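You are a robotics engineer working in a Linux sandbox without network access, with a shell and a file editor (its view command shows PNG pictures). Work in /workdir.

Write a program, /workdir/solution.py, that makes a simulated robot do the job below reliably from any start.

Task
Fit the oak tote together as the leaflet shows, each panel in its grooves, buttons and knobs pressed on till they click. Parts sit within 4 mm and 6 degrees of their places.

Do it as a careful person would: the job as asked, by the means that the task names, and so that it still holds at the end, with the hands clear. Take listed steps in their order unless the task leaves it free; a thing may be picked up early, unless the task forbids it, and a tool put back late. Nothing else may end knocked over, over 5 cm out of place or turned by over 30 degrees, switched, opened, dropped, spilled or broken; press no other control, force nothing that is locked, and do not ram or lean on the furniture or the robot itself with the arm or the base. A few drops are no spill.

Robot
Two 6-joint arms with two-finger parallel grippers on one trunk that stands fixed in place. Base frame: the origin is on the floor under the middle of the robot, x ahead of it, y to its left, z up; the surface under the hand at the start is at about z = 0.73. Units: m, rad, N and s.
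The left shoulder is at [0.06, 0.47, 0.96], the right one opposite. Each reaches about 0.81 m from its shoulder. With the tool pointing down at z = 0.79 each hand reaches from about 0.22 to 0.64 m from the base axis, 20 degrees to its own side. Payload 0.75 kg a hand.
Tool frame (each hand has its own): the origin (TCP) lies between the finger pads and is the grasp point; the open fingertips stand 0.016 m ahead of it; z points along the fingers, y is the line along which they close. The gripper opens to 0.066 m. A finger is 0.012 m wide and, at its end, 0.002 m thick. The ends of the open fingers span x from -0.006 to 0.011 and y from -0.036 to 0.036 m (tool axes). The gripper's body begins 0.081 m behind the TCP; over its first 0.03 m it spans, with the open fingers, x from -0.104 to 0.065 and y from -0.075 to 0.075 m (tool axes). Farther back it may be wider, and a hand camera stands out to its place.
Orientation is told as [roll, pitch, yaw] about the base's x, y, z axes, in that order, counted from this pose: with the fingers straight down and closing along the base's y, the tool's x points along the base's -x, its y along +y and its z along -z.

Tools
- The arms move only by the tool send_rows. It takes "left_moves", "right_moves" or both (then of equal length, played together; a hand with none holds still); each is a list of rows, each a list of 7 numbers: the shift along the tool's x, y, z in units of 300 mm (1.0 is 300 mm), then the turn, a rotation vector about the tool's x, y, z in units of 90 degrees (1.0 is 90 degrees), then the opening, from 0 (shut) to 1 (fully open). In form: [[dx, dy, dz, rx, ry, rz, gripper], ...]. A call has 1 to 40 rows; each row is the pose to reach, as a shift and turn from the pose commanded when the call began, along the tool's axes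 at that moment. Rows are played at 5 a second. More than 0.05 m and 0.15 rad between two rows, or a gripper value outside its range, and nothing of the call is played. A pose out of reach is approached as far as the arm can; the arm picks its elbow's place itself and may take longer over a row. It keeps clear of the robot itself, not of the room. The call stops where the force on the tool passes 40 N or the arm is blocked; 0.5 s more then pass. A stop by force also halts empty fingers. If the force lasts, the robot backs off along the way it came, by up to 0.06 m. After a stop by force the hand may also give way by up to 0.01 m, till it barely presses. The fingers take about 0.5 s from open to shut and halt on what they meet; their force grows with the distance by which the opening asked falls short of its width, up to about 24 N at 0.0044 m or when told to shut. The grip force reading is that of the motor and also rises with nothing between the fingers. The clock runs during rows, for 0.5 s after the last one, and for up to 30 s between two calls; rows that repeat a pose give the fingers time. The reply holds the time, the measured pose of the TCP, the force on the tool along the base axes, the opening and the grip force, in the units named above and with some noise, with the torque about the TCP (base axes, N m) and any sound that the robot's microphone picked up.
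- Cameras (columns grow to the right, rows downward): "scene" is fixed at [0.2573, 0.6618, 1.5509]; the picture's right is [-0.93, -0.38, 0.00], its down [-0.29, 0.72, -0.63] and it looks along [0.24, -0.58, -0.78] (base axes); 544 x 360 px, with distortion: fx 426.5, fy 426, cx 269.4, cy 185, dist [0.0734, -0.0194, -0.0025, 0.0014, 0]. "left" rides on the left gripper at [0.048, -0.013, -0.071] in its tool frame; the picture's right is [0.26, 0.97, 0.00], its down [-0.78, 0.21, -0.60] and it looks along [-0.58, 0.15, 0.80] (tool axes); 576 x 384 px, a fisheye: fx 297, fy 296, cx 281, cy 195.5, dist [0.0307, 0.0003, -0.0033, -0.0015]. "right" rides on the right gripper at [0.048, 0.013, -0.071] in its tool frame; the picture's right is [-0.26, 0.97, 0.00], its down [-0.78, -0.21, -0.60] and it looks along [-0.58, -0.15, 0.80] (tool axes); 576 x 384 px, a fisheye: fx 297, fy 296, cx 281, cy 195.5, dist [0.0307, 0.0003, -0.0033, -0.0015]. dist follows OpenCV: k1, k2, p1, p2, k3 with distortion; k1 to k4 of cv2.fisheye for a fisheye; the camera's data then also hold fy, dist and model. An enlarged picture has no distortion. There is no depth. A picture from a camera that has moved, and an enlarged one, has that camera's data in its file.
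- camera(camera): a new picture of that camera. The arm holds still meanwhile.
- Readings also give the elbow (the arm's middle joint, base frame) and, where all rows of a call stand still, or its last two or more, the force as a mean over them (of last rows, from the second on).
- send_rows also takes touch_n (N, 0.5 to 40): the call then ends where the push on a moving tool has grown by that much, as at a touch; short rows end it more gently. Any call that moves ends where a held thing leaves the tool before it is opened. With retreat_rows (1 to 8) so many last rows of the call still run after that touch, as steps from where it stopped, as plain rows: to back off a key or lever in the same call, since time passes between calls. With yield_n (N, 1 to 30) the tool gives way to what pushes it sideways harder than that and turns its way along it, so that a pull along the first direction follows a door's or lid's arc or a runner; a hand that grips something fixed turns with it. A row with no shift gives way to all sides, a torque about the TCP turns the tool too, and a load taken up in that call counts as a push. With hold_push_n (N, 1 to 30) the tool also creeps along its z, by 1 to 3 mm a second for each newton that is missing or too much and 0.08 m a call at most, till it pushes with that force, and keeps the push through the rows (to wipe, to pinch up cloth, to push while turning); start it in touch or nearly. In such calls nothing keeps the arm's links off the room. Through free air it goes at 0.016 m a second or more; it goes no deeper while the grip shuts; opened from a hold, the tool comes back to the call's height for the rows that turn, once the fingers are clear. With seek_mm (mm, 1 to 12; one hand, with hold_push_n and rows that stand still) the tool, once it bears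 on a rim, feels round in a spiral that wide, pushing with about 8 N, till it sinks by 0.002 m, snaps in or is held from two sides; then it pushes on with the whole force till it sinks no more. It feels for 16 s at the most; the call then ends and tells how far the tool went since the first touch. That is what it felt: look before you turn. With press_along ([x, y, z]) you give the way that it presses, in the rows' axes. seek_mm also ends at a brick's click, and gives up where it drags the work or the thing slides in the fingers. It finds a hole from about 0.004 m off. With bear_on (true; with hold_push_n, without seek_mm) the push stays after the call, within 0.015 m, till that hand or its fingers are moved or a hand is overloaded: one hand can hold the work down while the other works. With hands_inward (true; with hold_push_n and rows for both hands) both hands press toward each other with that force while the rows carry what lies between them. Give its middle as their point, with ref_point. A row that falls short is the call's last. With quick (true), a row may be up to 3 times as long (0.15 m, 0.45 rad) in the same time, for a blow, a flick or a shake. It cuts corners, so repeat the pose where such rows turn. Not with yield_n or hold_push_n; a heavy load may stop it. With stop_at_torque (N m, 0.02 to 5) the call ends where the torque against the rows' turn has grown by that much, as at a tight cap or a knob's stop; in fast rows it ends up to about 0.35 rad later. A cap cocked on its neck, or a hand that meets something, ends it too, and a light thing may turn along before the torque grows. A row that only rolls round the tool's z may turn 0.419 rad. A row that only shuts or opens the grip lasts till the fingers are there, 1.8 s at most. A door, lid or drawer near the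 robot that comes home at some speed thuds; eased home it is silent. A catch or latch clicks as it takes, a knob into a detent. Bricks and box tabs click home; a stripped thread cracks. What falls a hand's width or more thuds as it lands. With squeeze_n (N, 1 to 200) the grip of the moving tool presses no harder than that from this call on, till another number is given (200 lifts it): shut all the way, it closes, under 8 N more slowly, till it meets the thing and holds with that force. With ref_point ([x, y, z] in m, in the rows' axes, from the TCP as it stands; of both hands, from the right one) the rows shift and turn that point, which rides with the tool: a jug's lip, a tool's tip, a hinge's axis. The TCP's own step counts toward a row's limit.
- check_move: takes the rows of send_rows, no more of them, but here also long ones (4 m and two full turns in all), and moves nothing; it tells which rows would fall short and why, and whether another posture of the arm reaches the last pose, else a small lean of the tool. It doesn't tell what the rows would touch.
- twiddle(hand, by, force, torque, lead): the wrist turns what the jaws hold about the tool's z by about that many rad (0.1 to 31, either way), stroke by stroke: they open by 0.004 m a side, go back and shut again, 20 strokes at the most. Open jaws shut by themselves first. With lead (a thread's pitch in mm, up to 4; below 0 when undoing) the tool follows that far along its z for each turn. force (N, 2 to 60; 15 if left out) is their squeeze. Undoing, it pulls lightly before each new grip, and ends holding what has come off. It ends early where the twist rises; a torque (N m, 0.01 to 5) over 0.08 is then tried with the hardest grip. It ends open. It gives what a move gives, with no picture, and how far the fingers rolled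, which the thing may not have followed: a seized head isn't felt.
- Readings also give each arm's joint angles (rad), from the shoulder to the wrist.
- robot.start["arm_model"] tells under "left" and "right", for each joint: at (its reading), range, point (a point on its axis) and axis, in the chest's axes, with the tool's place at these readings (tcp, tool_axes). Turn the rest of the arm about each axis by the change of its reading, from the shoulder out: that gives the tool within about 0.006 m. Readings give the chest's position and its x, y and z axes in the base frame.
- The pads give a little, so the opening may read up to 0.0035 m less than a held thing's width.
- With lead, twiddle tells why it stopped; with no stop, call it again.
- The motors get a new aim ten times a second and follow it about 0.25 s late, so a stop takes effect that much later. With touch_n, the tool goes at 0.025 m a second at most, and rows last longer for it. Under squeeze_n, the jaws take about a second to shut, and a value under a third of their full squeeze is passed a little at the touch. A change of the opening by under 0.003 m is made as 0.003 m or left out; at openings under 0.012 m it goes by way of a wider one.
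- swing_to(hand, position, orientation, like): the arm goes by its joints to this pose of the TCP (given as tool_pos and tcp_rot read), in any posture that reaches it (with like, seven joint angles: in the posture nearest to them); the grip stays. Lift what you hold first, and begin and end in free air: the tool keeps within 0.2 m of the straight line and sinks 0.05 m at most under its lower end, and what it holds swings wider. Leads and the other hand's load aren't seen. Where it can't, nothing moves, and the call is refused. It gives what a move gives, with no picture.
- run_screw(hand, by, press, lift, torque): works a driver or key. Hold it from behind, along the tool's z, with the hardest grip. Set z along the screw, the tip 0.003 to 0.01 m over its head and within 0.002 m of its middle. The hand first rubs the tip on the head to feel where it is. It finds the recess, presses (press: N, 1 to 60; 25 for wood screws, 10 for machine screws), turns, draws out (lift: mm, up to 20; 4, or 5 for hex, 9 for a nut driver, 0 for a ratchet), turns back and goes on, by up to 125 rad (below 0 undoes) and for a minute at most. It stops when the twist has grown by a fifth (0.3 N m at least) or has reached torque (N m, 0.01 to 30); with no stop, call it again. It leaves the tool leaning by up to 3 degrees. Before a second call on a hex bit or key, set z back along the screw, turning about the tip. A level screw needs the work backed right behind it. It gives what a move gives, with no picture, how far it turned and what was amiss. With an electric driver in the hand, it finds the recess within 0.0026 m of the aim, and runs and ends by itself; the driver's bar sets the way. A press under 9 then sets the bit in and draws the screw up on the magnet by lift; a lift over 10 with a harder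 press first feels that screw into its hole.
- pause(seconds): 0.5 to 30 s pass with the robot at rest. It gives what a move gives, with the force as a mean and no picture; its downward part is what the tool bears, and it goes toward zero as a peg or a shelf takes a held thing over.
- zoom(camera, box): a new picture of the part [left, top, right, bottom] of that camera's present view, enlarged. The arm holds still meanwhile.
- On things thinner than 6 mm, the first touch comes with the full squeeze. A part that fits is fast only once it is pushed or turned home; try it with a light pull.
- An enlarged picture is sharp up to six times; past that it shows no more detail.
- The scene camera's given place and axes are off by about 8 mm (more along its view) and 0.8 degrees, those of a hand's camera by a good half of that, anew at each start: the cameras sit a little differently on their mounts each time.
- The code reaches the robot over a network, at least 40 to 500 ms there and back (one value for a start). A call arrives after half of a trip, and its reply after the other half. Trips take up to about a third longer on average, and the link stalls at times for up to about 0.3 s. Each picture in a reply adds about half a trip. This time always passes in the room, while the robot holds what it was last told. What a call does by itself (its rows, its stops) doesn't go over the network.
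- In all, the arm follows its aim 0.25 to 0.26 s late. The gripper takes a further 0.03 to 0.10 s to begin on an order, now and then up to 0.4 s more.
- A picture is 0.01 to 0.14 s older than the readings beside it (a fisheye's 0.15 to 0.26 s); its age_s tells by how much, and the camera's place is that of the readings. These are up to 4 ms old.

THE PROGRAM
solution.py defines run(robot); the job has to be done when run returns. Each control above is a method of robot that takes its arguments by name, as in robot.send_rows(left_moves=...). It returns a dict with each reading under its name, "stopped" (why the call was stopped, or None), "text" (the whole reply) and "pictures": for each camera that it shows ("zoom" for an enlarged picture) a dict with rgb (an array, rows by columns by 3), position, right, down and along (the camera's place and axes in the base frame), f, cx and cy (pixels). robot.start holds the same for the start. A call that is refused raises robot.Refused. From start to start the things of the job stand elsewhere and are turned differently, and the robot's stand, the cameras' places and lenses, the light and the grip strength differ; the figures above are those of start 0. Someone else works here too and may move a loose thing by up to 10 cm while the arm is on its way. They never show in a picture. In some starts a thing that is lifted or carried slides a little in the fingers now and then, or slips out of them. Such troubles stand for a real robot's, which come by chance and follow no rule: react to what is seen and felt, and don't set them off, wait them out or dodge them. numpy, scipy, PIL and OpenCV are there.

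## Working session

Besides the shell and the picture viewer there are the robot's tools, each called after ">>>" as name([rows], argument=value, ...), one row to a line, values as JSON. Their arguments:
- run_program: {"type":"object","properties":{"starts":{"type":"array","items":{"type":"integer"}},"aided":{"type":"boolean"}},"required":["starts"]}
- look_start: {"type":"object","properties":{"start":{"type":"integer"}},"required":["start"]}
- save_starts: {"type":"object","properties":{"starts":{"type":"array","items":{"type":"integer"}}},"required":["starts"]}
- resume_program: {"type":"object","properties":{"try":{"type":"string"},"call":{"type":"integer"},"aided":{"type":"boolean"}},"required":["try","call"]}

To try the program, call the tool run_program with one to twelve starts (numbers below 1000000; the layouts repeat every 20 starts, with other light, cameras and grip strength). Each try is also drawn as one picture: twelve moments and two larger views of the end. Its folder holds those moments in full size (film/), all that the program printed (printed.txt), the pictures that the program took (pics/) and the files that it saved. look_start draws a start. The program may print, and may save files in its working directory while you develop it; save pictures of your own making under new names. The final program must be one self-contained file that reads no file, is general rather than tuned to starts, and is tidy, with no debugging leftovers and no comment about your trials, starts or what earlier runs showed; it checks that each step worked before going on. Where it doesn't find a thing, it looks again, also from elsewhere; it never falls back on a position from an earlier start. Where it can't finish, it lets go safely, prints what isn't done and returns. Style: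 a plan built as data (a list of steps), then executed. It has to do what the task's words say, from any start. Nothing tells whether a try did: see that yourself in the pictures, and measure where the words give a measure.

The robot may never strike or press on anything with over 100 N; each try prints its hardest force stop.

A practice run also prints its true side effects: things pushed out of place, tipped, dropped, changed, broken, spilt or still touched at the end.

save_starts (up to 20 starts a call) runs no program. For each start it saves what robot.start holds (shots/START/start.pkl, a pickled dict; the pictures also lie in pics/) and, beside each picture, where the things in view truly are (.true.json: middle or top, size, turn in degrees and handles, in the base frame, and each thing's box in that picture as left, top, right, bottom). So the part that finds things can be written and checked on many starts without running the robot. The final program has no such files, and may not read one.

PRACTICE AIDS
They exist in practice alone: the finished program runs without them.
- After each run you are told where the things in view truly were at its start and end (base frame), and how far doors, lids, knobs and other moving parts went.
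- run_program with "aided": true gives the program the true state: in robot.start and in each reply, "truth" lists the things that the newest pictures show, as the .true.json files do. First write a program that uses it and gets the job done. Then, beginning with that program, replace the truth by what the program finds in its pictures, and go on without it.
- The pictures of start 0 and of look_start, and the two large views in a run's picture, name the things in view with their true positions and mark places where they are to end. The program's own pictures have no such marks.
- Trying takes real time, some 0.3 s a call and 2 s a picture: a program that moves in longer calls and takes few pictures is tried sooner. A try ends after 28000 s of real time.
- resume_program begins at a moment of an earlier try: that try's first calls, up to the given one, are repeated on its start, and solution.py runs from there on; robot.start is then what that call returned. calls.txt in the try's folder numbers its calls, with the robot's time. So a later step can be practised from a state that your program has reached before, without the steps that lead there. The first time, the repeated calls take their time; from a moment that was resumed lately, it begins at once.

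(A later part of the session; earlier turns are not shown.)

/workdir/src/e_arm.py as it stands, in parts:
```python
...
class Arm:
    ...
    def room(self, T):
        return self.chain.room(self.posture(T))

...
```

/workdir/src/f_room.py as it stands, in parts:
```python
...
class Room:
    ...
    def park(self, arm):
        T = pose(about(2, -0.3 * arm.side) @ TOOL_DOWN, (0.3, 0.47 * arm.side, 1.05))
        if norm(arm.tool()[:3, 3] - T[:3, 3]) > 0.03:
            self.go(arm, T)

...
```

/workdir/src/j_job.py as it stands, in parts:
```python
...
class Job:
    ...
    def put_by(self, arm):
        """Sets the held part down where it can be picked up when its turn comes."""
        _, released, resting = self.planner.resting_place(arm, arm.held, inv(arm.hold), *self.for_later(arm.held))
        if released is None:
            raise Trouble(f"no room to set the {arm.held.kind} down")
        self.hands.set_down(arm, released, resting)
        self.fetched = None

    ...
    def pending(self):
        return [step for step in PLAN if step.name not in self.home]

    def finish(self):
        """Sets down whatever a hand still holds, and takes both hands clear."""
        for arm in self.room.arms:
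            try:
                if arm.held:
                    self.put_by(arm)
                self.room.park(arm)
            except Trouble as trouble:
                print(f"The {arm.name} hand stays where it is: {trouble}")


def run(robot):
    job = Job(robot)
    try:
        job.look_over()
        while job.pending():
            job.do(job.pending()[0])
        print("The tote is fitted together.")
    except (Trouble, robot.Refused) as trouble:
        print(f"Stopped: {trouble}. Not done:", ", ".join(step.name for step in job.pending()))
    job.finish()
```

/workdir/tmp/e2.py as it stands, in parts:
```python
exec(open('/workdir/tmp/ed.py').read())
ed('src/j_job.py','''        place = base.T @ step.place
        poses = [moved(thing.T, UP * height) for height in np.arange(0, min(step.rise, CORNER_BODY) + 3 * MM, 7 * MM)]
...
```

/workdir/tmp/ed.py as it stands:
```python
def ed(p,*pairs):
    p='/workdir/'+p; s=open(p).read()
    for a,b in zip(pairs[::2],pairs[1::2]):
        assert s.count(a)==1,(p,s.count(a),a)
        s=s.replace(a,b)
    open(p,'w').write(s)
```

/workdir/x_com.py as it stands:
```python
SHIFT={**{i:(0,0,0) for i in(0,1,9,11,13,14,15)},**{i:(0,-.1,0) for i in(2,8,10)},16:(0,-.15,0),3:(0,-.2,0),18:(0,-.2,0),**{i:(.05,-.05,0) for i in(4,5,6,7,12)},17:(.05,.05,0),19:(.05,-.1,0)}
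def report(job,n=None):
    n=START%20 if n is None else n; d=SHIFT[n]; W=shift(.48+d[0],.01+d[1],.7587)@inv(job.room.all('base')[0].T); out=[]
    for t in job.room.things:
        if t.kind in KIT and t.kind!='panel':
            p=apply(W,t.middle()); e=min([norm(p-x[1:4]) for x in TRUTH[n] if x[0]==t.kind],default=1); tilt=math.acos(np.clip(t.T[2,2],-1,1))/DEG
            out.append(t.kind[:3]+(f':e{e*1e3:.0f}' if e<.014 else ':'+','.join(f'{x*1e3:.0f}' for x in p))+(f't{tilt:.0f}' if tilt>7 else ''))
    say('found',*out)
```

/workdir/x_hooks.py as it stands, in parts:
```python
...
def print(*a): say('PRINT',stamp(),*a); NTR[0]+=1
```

```bash
cd /workdir; grep -E "PRINT.*panel" runs/0[23]*_start*/out.txt | cut -c1-200 | awk -F: '{print}' | grep -v "no panel was\|no grasp" | head -40; for s in 20 29; do grep -B12 -A6 "panel is not between" runs/027_start$s/out.txt | cut -c1-190; echo ------; done
```

```text
runs/026_start0/out.txt:PRINT [580 t1321 cpu118] right end panel: the panel is not in its place
runs/026_start19/out.txt:PRINT [327 t646 cpu47] far left panel: the right hand was stopped: stopped in row 8 (right hand): the held thing left the tool; the commanded pose is now the measured one
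runs/027_start20/out.txt:PRINT [668 t961 cpu83] far left panel: the panel is not between the fingers
runs/027_start29/out.txt:PRINT [449 t861 cpu74] far left panel: the far left panel does not sit right
runs/027_start29/out.txt:PRINT [457 t884 cpu77] far left panel: the panel is not where it was seen
runs/027_start29/out.txt:PRINT [767 t1516 cpu130] left end panel: the panel is not between the fingers
runs/028_start31/out.txt:PRINT [529 t1048 cpu173] near left panel: the panel has slipped in the fingers
runs/028_start31/out.txt:PRINT [539 t1075 cpu182] near left panel: the panel has slipped in the fingers
runs/028_start31/out.txt:PRINT [549 t1101 cpu189] near left panel: the panel has slipped in the fingers
runs/028_start31/out.txt:PRINT [559 t1129 cpu197] near left panel: the panel has slipped in the fingers
runs/028_start35/out.txt:PRINT [444 t977 cpu162] near left panel: out of the left hand's reach
runs/028_start35/out.txt:PRINT [464 t1035 cpu176] near left panel: the panel has slipped in the fingers
runs/028_start37/out.txt:PRINT [485 t1153 cpu139] near left panel: the panel has slipped in the fingers
runs/028_start38/out.txt:PRINT [532 t1254 cpu177] left end panel: the panel has slipped in the fingers
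runs/028_start38/out.txt:PRINT [542 t1290 cpu191] left end panel: the panel has slipped in the fingers
runs/028_start38/out.txt:PRINT [552 t1325 cpu205] left end panel: the panel has slipped in the fingers
runs/032_start48/out.txt:PRINT [489 t1075 cpu231] near left panel: the panel has slipped in the fingers
runs/035_start80/out.txt:PRINT [395 t901 cpu178 m374] far right panel: the right hand cannot go straight there
runs/035_start93/out.txt:PRINT [358 t881 cpu169 m379] far left panel: the panel has slipped in the fingers
runs/039_start104/out.txt:PRINT [631 t1392 cpu258 m395] right end panel: the right hand did not get hold of the panel
runs/039_start105/out.txt:PRINT [633 t1565 cpu284 m359] right end panel: the right hand did not get hold of the panel
  hold v0 [ 0.3  0.   0.  -0.2 -1.1 -0.1] 0.56/11 gap 25.2
  look v[167, 168] miss [-0.3  0.3 -3.8] rot [-0.2 -1.  -0.1] sc [55 56 47 52] tote [-0.   0.4  0. ] F[-1.4, -2.0, 4.7] gap 25.2
  seated 1 [-0.7  0.1  0.2] F[-5.8, -5.7, 2.5] gap 25.2
  let go at [ 422.1 -103.9  760. ] [-0.2 -0.2] F[-5.8, -5.7, 2.5] gap 25.2
[657 t930 cpu79] CHECKPOINT near right post
[659 t930 cpu79] measure [-0.2  0.1  1.1 -0.1  0.5  0. ] 0.45 v[169, 170] 
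STEP 6 far left panel [659 t930 cpu79]
[659 t930 cpu79] CHECKPOINT far left panel
[659 t930 cpu82] pick right panel [ 426. -229.  780.] p[40.  0. 25.] az180 t82   room 0.31
  see v171 [ 2.1  0.2  0.2 -0.3  1.1 -2.7] 0.57/18
  shut [ 0.1  0.1  1.2  0.2 -0.1  0.3] F[-5.2, 0.0, 5.7] gap 25.2
   !! call 668 stopped in row 5 (right hand): the held thing left the tool; the commanded pose is now the measured one ['stopped in row 5 (right hand): the held thing left the tool; the comm
PRINT [668 t961 cpu83] far left panel: the panel is not between the fingers
[668 t961 cpu83] CHECKPOINT far left panel
[677 t979 cpu84] searched {'panel': 1} found [('panel', array([ 427., -237.,  779.]), 0)]
[683 t996 cpu87] sight panel [-0.4  0.2  0.2] 0deg tilt 0 0.47 v[172, 173, 174]
[683 t996 cpu87] CHECKPOINT far left panel
[683 t996 cpu90] pick right panel [ 427. -236.  779.] p[40.  0. 16.] az180 t65   room 0.45
  see v175 [ 0.4 -0.3  0.5 -0.5 -0.1 -1.3] 0.54/14
------
  hold v0 [-0.1  0.1 -0.   0.3 -0.2 -0.1] 0.49/14 gap 4.8
  look v[163, 164] miss [ -0.   -0.9 -72.9] [ 0.3 -0.7 -3.3] rot [-0.8 -0.8  0.1] sc [50 50 42 49 53 52 63 56] tote [-0.3  0.1  0.8] F[-9.3, -8.0, 1.2] gap 4.8
  seated 2 [-1.6  0.5 -0.7] [-1.2  0.4 -1. ] F[0.5, -0.6, 4.6] gap 4.8
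  let go at [415.3 -45.5 794.5] [0.1 0.2] F[0.5, -0.6, 4.6] gap 4.8
[757 t1496 cpu126] CHECKPOINT near right panel
[759 t1496 cpu127] measure [-0.4  0.5 -0.   0.3  0.4  0.5] 0.64 v[165, 166] 
STEP 10 left end panel [759 t1496 cpu127]
[759 t1496 cpu127] CHECKPOINT left end panel
[759 t1496 cpu130] pick right panel [ 512. -228.  779.] p[40.  0. 25.] az180 t65   room 0.37
  see v167 [-0.3  0.3  0.8 -0.1 -0.1 -0.7] 0.53/13
  shut [-1.3 -0.1  0.   0.1  0.3  0.3] F[-8.9, -0.3, 4.6] gap 23.7
   !! call 767 stopped in row 5 (right hand): the held thing left the tool; the commanded pose is now the measured one ['stopped in row 5 (right hand): the held thing left the tool; the comm
PRINT [767 t1516 cpu130] left end panel: the panel is not between the fingers
[767 t1516 cpu130] CHECKPOINT left end panel
[853 t1738 cpu143] searched {'panel': 2} found [('panel', array([ 513., -232.,  777.]), 0)]
[859 t1758 cpu145] sight panel [-0.6  0.6  1.5] 0deg tilt 0 0.43 v[168, 169, 170]
[859 t1758 cpu145] CHECKPOINT left end panel
[859 t1758 cpu147] pick right panel [ 512. -232.  779.] p[28.  0. 25.] az180 t65   room 0.37
  see v171 [-0.1 -0.2  0.8  0.3  0.  -0.2] 0.58/14
------
```

```bash
cd /workdir; grep -H -B3 "!! call.*left the tool" runs/*/out.txt | cut -c1-170 | grep -v CHECKPOINT | sed 's#runs/##; s#/out.txt##' | head -60; grep -A8 "left the tool; the commanded" runs/026_start19/out.txt | cut -c1-170 | head -20
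```

```text
026_start19-STEP 6 far left panel
026_start19-[326 t640 cpu47] pick right panel [ 563. -334.  779.] p[ 0.  0. 25.] az0 t0   room 0.43
026_start19:   !! call 327 stopped in row 8 (right hand): the held thing left the tool; the commanded pose is now the measured one ['stopped in row 8 (right 
--
027_start20-[659 t930 cpu82] pick right panel [ 426. -229.  780.] p[40.  0. 25.] az180 t82   room 0.31
027_start20-  see v171 [ 2.1  0.2  0.2 -0.3  1.1 -2.7] 0.57/18
027_start20-  shut [ 0.1  0.1  1.2  0.2 -0.1  0.3] F[-5.2, 0.0, 5.7] gap 25.2
027_start20:   !! call 668 stopped in row 5 (right hand): the held thing left the tool; the commanded pose is now the measured one ['stopped in row 5 (right 
--
027_start29-[759 t1496 cpu130] pick right panel [ 512. -228.  779.] p[40.  0. 25.] az180 t65   room 0.37
027_start29-  see v167 [-0.3  0.3  0.8 -0.1 -0.1 -0.7] 0.53/13
027_start29-  shut [-1.3 -0.1  0.   0.1  0.3  0.3] F[-8.9, -0.3, 4.6] gap 23.7
027_start29:   !! call 767 stopped in row 5 (right hand): the held thing left the tool; the commanded pose is now the measured one ['stopped in row 5 (right 
--
030_start47-  hold v41 own  [-0.2 -0.4 -0.6  0.4  0.1  0.3] 0.47/15 0.47/15 gap 25.1
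030_start47-[210 t494 cpu74] hand over from left p[ 0.  0. 35.] az-90 t25 at [296. -73. 920.]
030_start47:   !! call 211 stopped in row 6 (left hand): the held thing left the tool; the commanded pose is now the measured one ['stopped in row 6 (left ha
--
039_start105-  hold v239 own  [ 0.3 -0.1 -0.6 -0.1  0.2  0.2] 0.51/8 0.59/7 gap 24.5
039_start105-[875 t2141 cpu354 m359] fit right p[1. 0. 4.] az1 t55 drop 0 room 0.42
039_start105:   !! call 876 stopped in row 6 (right hand): the held thing left the tool; the commanded pose is now the measured one ['stopped in row 6 (right
   !! call 327 stopped in row 8 (right hand): the held thing left the tool; the commanded pose is now the measured one ['stopped in row 8 (right hand): the held thing lef
PRINT [327 t646 cpu47] far left panel: the right hand was stopped: stopped in row 8 (right hand): the held thing left the tool; the commanded pose is now the measured one
[327 t646 cpu47] CHECKPOINT far left panel
   !! call 328 None ['heard: thud']
[333 t661 cpu50] sight panel [ 0.5  0.9 -0.7] 0deg tilt 0 0.44 v[79, 80, 81]
[333 t661 cpu50] CHECKPOINT far left panel
[333 t661 cpu53] pick right panel [ 426. -332.  778.] p[-14.   0.  25.] az0 t0   room 0.59
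  see v82 [ 0.4  0.7 -0.6  0.1 -0.   0.2] 0.52/15
  shut [ 0.4 -1.   0.5  0.1 -0.1  0.2] F[2.7, 1.0, 3.7] gap 24.7
  hold v83 [ 0.8  0.1 -0.4  0.3 -0.9 -0.4] 0.58/14 gap 4.9
```

```bash
cd /workdir; cp -r src bak/src_c12a; python - <<'EOF'
exec(open('/workdir/tmp/ed.py').read())
ed('src/j_job.py', '''        """Sets down whatever a hand still holds, and takes both hands clear."""
        for arm in self.room.arms:
            try:
                if arm.held:
                    self.put_by(arm)
                self.room.park(arm)
            except Trouble as trouble:
                print(f"The {arm.name} hand stays where it is: {trouble}")
''', '''        """Sets down whatever a hand still holds, and takes both hands clear; each may need the other out of its way."""
        for move in (self.put_by, self.hands.abandon, self.room.park, self.room.park):
            for arm in self.room.arms:
                try:
                    if arm.held or move == self.room.park:
                        move(arm)
                except Trouble as trouble:
                    print(f"Clearing the {arm.name} hand: {trouble}")
''', '''    except (Trouble, robot.Refused) as trouble:
        print(f"Stopped: {trouble}. Not done:", ", ".join(step.name for step in job.pending()))
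''', '''    except Exception as trouble:
        print(f"Stopped: {trouble!r}. Not done:", ", ".join(step.name for step in job.pending()))
''')
EOF
cat rs.sh; cat x_run.py 2>/dev/null | head -80; ls x_*.py; cat src/h_plan.py
```

```text
#!/bin/bash
# rs.sh RUNPREFIX CALL STEPS [EXECFILE]: build a dev solution that resumes there (RUNPREFIX - = fresh); STEPS = python expr e.g. "range(6)" or "[7,9]"
cd /workdir
python - "$@" <<'P'
import sys,json,glob,os
a=sys.argv[1:]; c={'steps':list(eval(a[2]))}
if a[0]!='-':
    c['resume']=sorted(glob.glob(f'/workdir/runs/{a[0]}*'))[0]+f'/ck/{a[1]}.pkl'; assert os.path.exists(c['resume'])
if len(a)>3: c['exec']=a[3]
json.dump(c,open('cfg.json','w'))
P
./mk.sh x_dbg.py x_truth.py x_com.py x_hooks.py x_run.py
def run(robot):
    import json
    cfg=json.load(open('/workdir/cfg.json')); ROB[0]=robot=Proxy(robot)
    if cfg.get('resume'):
        job=undump(cfg['resume'],robot); robot.n=int(os.path.basename(cfg['resume'])[:-4]); job.__dict__={'drawn':0,'in_doubt':None,**job.__dict__}; job.failures.clear()
    else:
        job=Job(robot)
    try:
        if cfg.get('exec'): exec(open('/workdir/'+cfg['exec']).read(),globals(),{'job':job}); return
        if not job.tote: job.look_over()
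        todo=lambda:[PLAN[k] for k in cfg['steps'] if PLAN[k].name not in job.home]
        while todo(): job.do(todo()[0])
        checkpoint(job,'end')
        if len(job.home)==len(PLAN): job.finish()
        say('DONE',stamp()); builtins.print('DONE',stamp(),NTR)
    except Exception: say(traceback.format_exc()); builtins.print('EXC',stamp(),NTR,traceback.format_exc()[-90:])
x_cal.py
x_com.py
x_dbg.py
x_e1.py
x_e2.py
x_e3.py
x_hooks.py
x_run.py
x_truth.py


# --------------------------------------------------------------------------------------
# Choosing grasps: which hand picks a part up, whether it is passed on, and which hand fits it
# --------------------------------------------------------------------------------------
PINCH = np.array([3, 0, 7]) * MM   # the middle of the pads' touch, in the tool's frame
TIP = np.array([6, 0, 16]) * MM     # where the shut fingers touch what they press on
STANDOFF = 45 * MM
PASSING, RESTING = 4.0, 6.0        # the costs of one handover and of setting a part down to take it anew
TILTS = (-45, -30, -15, 0, 15, 25, 35, 45, 55, 65, 78, 90, 102, 115, 128, 140)


def grasp(point, heading, tilt, roll=0):
    R = about(0, roll * DEG) @ about(2, heading * DEG) @ about(1, -tilt * DEG) @ TOOL_DOWN
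    return pose(R, np.array(point) * MM - R @ PINCH)


def in_holder(thing):
    return thing.kind in HOLDERS and thing.T[2, 2] > 0.99


def backed(T, distance):
    return T @ shift(z=-distance)


class Closing:
    """A way of shutting the fingers on a part: askew, so that it turns to the pads; higher up; with less play; or
    after lowering them on either side of it, where there is no room to come in along the fingers."""

    def __init__(self, roll=0, yaw=0, higher=0, slack=9.5, lowered=False):
        self.skew = twist(np.r_[0, 0, 0, roll * DEG, 0, yaw * DEG], PINCH)
        self.higher, self.slack, self.lowered = higher * MM, slack * MM, lowered
        self.askew = bool(roll or yaw)
        self.cost = abs(roll) / 5 + abs(yaw) / 8 + higher / 7 + (9.5 - slack) / 5 + 2.5 * lowered

    def tool(self, T):
        return moved(T, UP * self.higher) @ self.skew

    def before(self, T, distance):
        """The tool's pose at some distance on its way in to T."""
        return moved(T, UP * distance) if self.lowered else backed(T, distance)


PLAIN, RAISED = Closing(), Closing(higher=3.5)
CLOSINGS = sorted((Closing(roll, yaw, higher, slack, lowered) for higher in (0, 3.5)
                   for roll, lowered in ((0, False), (-12, False), (12, False), (0, True))
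                   for yaw, slack in ((0, 9.5), (0, 5.5), (-18, 9.5), (18, 9.5))), key=lambda closing: closing.cost)


class Handling:
    """The grasps of one kind of part, as tool poses in its frame, with what each costs when fitting the part.

    `lift` is the way up after a pick, `alike` holds the turns that leave the part as it is, `rests` the sides that
    may be uppermost when it is set down, each with a cost, `leans` the angles by which it may then still have to tip,
    and `drops` the heights above its place from which it may be left to slide home."""

    def __init__(self, kind, grasps, lift, alike, rests=(), leans=(0,), drops=(0,)):
        self.bulk, self.extent = SHAPES[kind].bulk, SHAPES[kind].extent
        self.lift, self.alike, self.rests, self.leans, self.drops = lift * MM, alike, rests, leans, np.array(drops) * MM
        G, costs = (np.array(x) for x in zip(*grasps))
        fits = BODY.bulk.at(G).gap(self.bulk) > 6 * MM
        self.G, self.costs, self.rows = G[fits], costs[fits], {}

    def width(self, G):
        return np.ptp(G[..., :3, 1] @ self.extent.T, axis=-1)

    def opening(self, G, closing=PLAIN):
        return self.width(G) + 2 * closing.slack

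    def cost(self, G):
        """The cost of the listed grasp that is most like G."""
        return self.costs[np.argmin(np.linalg.norm(self.G[:, :3, 3] - G[:3, 3], axis=1) + 0.05 * turn_between(self.G, G))]

    def risk(self, G):
        """A cost for holding the part near an end, where a little slip would lose it."""
        lo, hi = self.extent.min(0), self.extent.max(0)
        return 2 * np.sum(((G[..., :3, :3] @ PINCH + G[..., :3, 3] - (lo + hi) / 2) / np.maximum((hi - lo) / 2, 0.015)) ** 2, -1)

    def restings(self, G):
        """The ways to set the part down from grasp G: their cost, its pose when let go and its pose at rest."""
        for up, cost in self.rests:
            if abs(up @ G[:3, 1]) < 0.125 + 0.25 * abs(up[2]) and up @ G[:3, 2] < -0.3:
                R = axes_from(up, G[:3, 1]).T
                for lean in self.leans:
                    yield cost + abs(lean) / 15, self.grounded(about(1, lean * DEG) @ R), self.grounded(R)

    def grounded(self, R):
        """The pose in which the part, so turned, touches the level plane at the origin with its middle above it."""
        points = self.extent @ R.T
        return pose(R, -np.r_[(points.min(0) + points.max(0))[:2] / 2, points[:, 2].min()])

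    def passes_from(self, G):
        """The cost of handing the part over between grasp G and each listed grasp."""
        gaps, some = np.zeros(len(self.G)), np.flatnonzero(self.G[:, :3, 2] @ G[:3, 2] < 0.5)
        others, open_hand = self.G[some], hand_boxes(self.opening(G))
        coming = hand_boxes(self.opening(others)).at(np.array([others, backed(others, 0.02)]))
        leaving = open_hand.at(G) + open_hand.at(backed(G, 0.02))
        gaps[some] = np.minimum(coming.gap(hand_boxes(self.width(G)).at(G), 0.012).min(0),
                                hand_boxes(self.width(others)).at(others).gap(leaving, 0.012))
        return np.where(gaps > 2.5 * MM, PASSING + 4 * (1 - gaps / 0.012) ** 2, NEVER)

    def passed(self, values):
        """For each listed grasp, the least cost by way of a handover to a hand whose grasps have these values."""
        best = np.full(len(values), NEVER)
        order = np.argsort(values)[:(values < NEVER).sum()]
        for k in np.r_[order[:25], order[25::1 + len(order) // 35]]:
            if k not in self.rows:
                self.rows[k] = self.passes_from(self.G[k])
            best = np.minimum(best, self.rows[k] + values[k])
        return best


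def post_grasps(heights):
    return [(grasp((0, 0, h), a, t), h / 60 + (abs(t - 25) / 40) ** 2 + (t < 0))
            for a in (0, 90, 180, 270) for t in TILTS for h in heights]


def panel_grasps():
    """Grasps all over the panel, and some at its upper corners for the farthest reach."""
    ways = list(itertools.product((-40, -28, -14, 0, 14, 28, 40), (-15, 0, 16, 25), (0, 180),
                                  (-45, -30, -15, 0, 8, 15, 25, 35, 45, 55, 65, 75, 82, 90, 115, 140)))
    ways += [(x, z, 90 + 90 * np.sign(x), t) for x in (-46, -40, 40, 46) for z in (22, 29) for t in (60, 67, 71, 75, 79)]
    return [(grasp((x, 0, z), a, t), abs(x) / 60 + min(abs(t - 15) / 40, 1.3) ** 2 + (t < 0)) for x, z, a, t in ways]


def bar_grasps():
    return [(grasp((x, 0, 0), a, t, roll), abs(x) / 40 + (abs(t - 15) / 40) ** 2 + (t < 0) + roll % 180 / 45)
            for a in (0, 180) for t in TILTS[:-4] for x in (-58, -25, 0, 25, 58) for roll in (0, 90, 180, 270)]


def cap_grasps(height, middle):
    """Grasps from above to fit it by, and others by which to turn it over."""
    return ([(grasp((0, 0, height), a, t), (abs(t - 15) / 35) ** 2)
             for a in range(0, 360, 15) for t in (-20, 0, 10, 20, 30, 40, 50)]
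            + [(grasp((0, 0, middle), a, t), NEVER)
               for a in range(0, 360, 15) for t in (-150, -120, -90, -60, 65, 78, 90, 102, 115, 130, 138, 146, 160, 180)])


FLANKS = [(side, 0) for side in (EX, -EX, EY, -EY)]
CAP_RESTS = [(EZ, 0)] + [(T[:3, 0], 4) for T in turns(24)]
HANDLING = {
    "tall post": Handling("tall post", post_grasps((30, 65, 95, 122)), 30, turns(2), FLANKS),
    "corner post": Handling("corner post", post_grasps((14, 35, 55)), 30, turns(1), FLANKS + [(EZ, 1)]),
    "panel": Handling("panel", panel_grasps(), 45, turns(2), [(EZ, 40), (-EZ, 40), (EX, 60), (-EX, 60)], drops=(0, 12, 24, 34, 44, 52, 59)),
    "bar": Handling("bar", bar_grasps(), 25, np.concatenate([turns(2), turns(2) @ pose(about(0, math.pi))]),
                    [(side, 0) for side in (EY, -EY, EZ, -EZ)]),
    "button": Handling("button", cap_grasps(12.5, 8), 25, turns(24), CAP_RESTS, (0, -22, 22)),
    "knob": Handling("knob", cap_grasps(15, 11), 25, turns(24), CAP_RESTS, (0, -22, 22)),
}
MEETING_TURNS = pose(Rotation.random(900, random_state=0).as_matrix())
MEETING_POINTS = [(x, y, z) for x in (0.3, 0.38) for y in (-0.1, 0, 0.1) for z in (0.92, 0.99, 1.06)]


class Planner:
    def __init__(self, room):
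        self.room = room

    def access(self, arm, tools, widths, obstacles, rise, closing=PLAIN, margin=1.5 * MM, spare=-0.08):
        """Cost of working with the tool at each of these poses: coming in open, and going up by `rise` shut."""
        costs, q = np.full(len(tools), NEVER), arm.posture(tools)
        askant = closing.lowered & (np.abs(tools[:, 2, 1]) > 0.2)
        some = np.flatnonzero((arm.chain.room(q) > spare) & (tools[:, 2, 2] < 0.3) & ~askant)
        tools = tools[some]
        q = arm.posture(np.array([closing.before(tools, STANDOFF * share) for share in (0, 0.5, 1)]
                                 + [moved(tools, UP * rise * share) for share in (0.33, 0.67, 1)]))
        room = arm.chain.room(q).min(0)
        ok = (room > spare) & (np.ptp(q, axis=0).max(-1) < 0.9 + 3 * rise)
        if ok.any():
            shut = np.broadcast_to(widths, costs.shape)[some[ok]]
            gap = arm.boxes(q[:, ok], shut + np.repeat([[2 * closing.slack], [0]], 3, 0), False).gap(obstacles, 0.012).min(0)
            cramped = (1 - gap / 0.012) ** 2 + 2 * np.maximum(1 - gap / (4 * MM), 0)
            stretched = 2 * np.maximum(1 - room[ok] / 0.3, 0) ** 2 + 30 * np.maximum(0.05 - room[ok], 0)
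            costs[some[ok]] = np.where(gap > margin, cramped + stretched, NEVER)
        return costs

    def picks(self, arm, thing, obstacles, enough=1.2):
        """For each listed grasp, the cost of picking the part up and the best closing; `enough` ends the search."""
        how = HANDLING[thing.kind]
        costs, widths, tools, rise = [], how.width(how.G), thing.T @ how.G, self.room.way_up(thing, how.lift)
        for closing in itertools.takewhile(lambda closing: not (closing.askew and in_holder(thing)), CLOSINGS):
            if costs and np.min(costs) < closing.cost + enough:
                break
            cocking = 6 * (closing.askew and thing.kind in TINTS)
            costs.append(closing.cost + cocking + self.access(arm, closing.tool(tools), widths, obstacles, rise, closing, -MM))
        return np.min(costs, 0), [CLOSINGS[k] for k in np.argmin(costs, 0)]

    def easiest_pick(self, thing, obstacles):
        nearer = min(self.room.arms, key=lambda arm: norm(thing.middle() - arm.chain.shoulder))
        cost = self.picks(nearer, thing, obstacles, 2)[0].min()
        return cost if cost < 3 else min(cost, self.picks(nearer.partner, thing, obstacles, 2)[0].min())

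    def fits(self, arm, thing, G, goal, rise):
        """The cost of fitting the part at the goal, by height of letting go, way in which it is alike, and grasp."""
        how, obstacles = HANDLING[thing.kind], self.room.obstacles(without=[thing])
        tools, widths = ((goal @ how.alike)[:, None] @ G).reshape(-1, 4, 4), np.tile(how.width(G), len(how.alike))
        _, distinct, same = np.unique(tools.reshape(-1, 16).round(5), axis=0, return_index=True, return_inverse=True)
        costs = [self.access(arm, moved(tools[distinct], UP * drop), widths[distinct], obstacles, rise - drop)[same.ravel()]
                 + (drop > 0) + drop / 0.02 for drop in how.drops]
        return np.reshape(costs, (len(costs), len(how.alike), len(G)))

    def direct(self, thing, goal, rise):
        """For each arm and listed grasp, the cost of fitting the part."""
        how, costs = HANDLING[thing.kind], {}
        some = np.flatnonzero(how.costs < NEVER)
        for arm in self.room.arms:
            costs[arm] = how.costs + how.risk(how.G)
            costs[arm][some] += self.fits(arm, thing, how.G[some], goal, rise).min((0, 1))
        return costs

    def values(self, kind, direct, handovers):
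        """For each arm and listed grasp, the least cost of fitting the part with up to so many handovers."""
        how, values = HANDLING[kind], direct
        for _ in range(handovers):
            values = {arm: np.minimum(direct[arm], how.risk(how.G) + how.passed(values[arm.partner])) for arm in direct}
        return values

    def resting_place(self, giver, thing, G, values, obstacles, beat=NEVER):
        """The best way, if one costs less than `beat`, to set the part down from grasp G where a hand can take it by a
        grasp of good value: the cost, the part's pose when let go and its pose at rest."""
        how, room, best = HANDLING[thing.kind], self.room, (beat, None, None)
        restings, least = list(how.restings(G)), RESTING + min(costs.min() for costs in values.values())
        if not restings or least >= beat:
            return best
        spots, options = room.free_spots(thing, obstacles), []
        for extra, released, resting in restings:
            for top, place, crowded in spots:
                T = shift(*place) @ turns(16)
                costs = extra + crowded + self.access(giver, T @ released @ G, how.width(G), obstacles, how.lift)
                costs[~room.bears(top, thing, T @ resting)] = NEVER
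                options += [(costs[k], T[k] @ released, T[k] @ resting) for k in np.argsort(costs)[:1 + 2 * (resting[2, 2] < 0.9 or len(how.alike) < 9)]]
        for cost, released, resting in sorted(options, key=first)[:30]:
            for arm in room.arms if cost + least < best[0] else ():
                good = values[arm] < best[0]
                tools, widths = RAISED.tool(resting @ how.G[good]), how.width(how.G[good])
                taking = self.access(arm, tools, widths, obstacles, how.lift) + values[arm][good]
                best = min(best, (RESTING + cost + taking.min(initial=NEVER), released, resting), key=first)
        return best

    def meeting(self, giver, thing, given, taken):
        """The part's pose in the air at which the other hand can take it over, or None."""
        taker, how = giver.partner, HANDLING[thing.kind]
        middle = (given[:3, 3] + taken[:3, 3]) / 2
        T = np.concatenate([pose(MEETING_TURNS, p - MEETING_TURNS[:, :3, :3] @ middle) for p in MEETING_POINTS])
        cost, postures = 5 * T[:, 2, 3], []
        for arm, G in ((giver, given), (taker, taken)):
            q = arm.posture(np.array([T @ G, backed(T @ G, STANDOFF)]))
            room = arm.chain.room(q).min(0)
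            cost += np.where((room > 0.12) & (np.abs(q[1] - q[0]).max(1) < 0.6), 0, NEVER)
            cost += 0.15 * (q[0, :, 3] ** 2 + q[0, :, 5] ** 2) + 3 * np.maximum(0.5 - room, 0)
            postures.append(q)
        order = np.argsort(cost)[:min(150, (cost < NEVER).sum())]
        if not len(order):
            return None
        obstacles = self.room.obstacles(without=[thing])
        boxes = [arm.boxes(q[:, order], how.opening(given), False) for arm, q in zip((giver, taker), postures)]
        gap = np.minimum(boxes[0].gap(obstacles).min(0), boxes[1].gap(obstacles).min(0))
        free = order[np.minimum(gap, how.bulk.at(T[order]).gap(obstacles)) > 0.028]
        return T[free[0]] if len(free) else None
```

```bash
cd /workdir; ./rs.sh - 0 "range(19)"
```

```text
10:03:08
```

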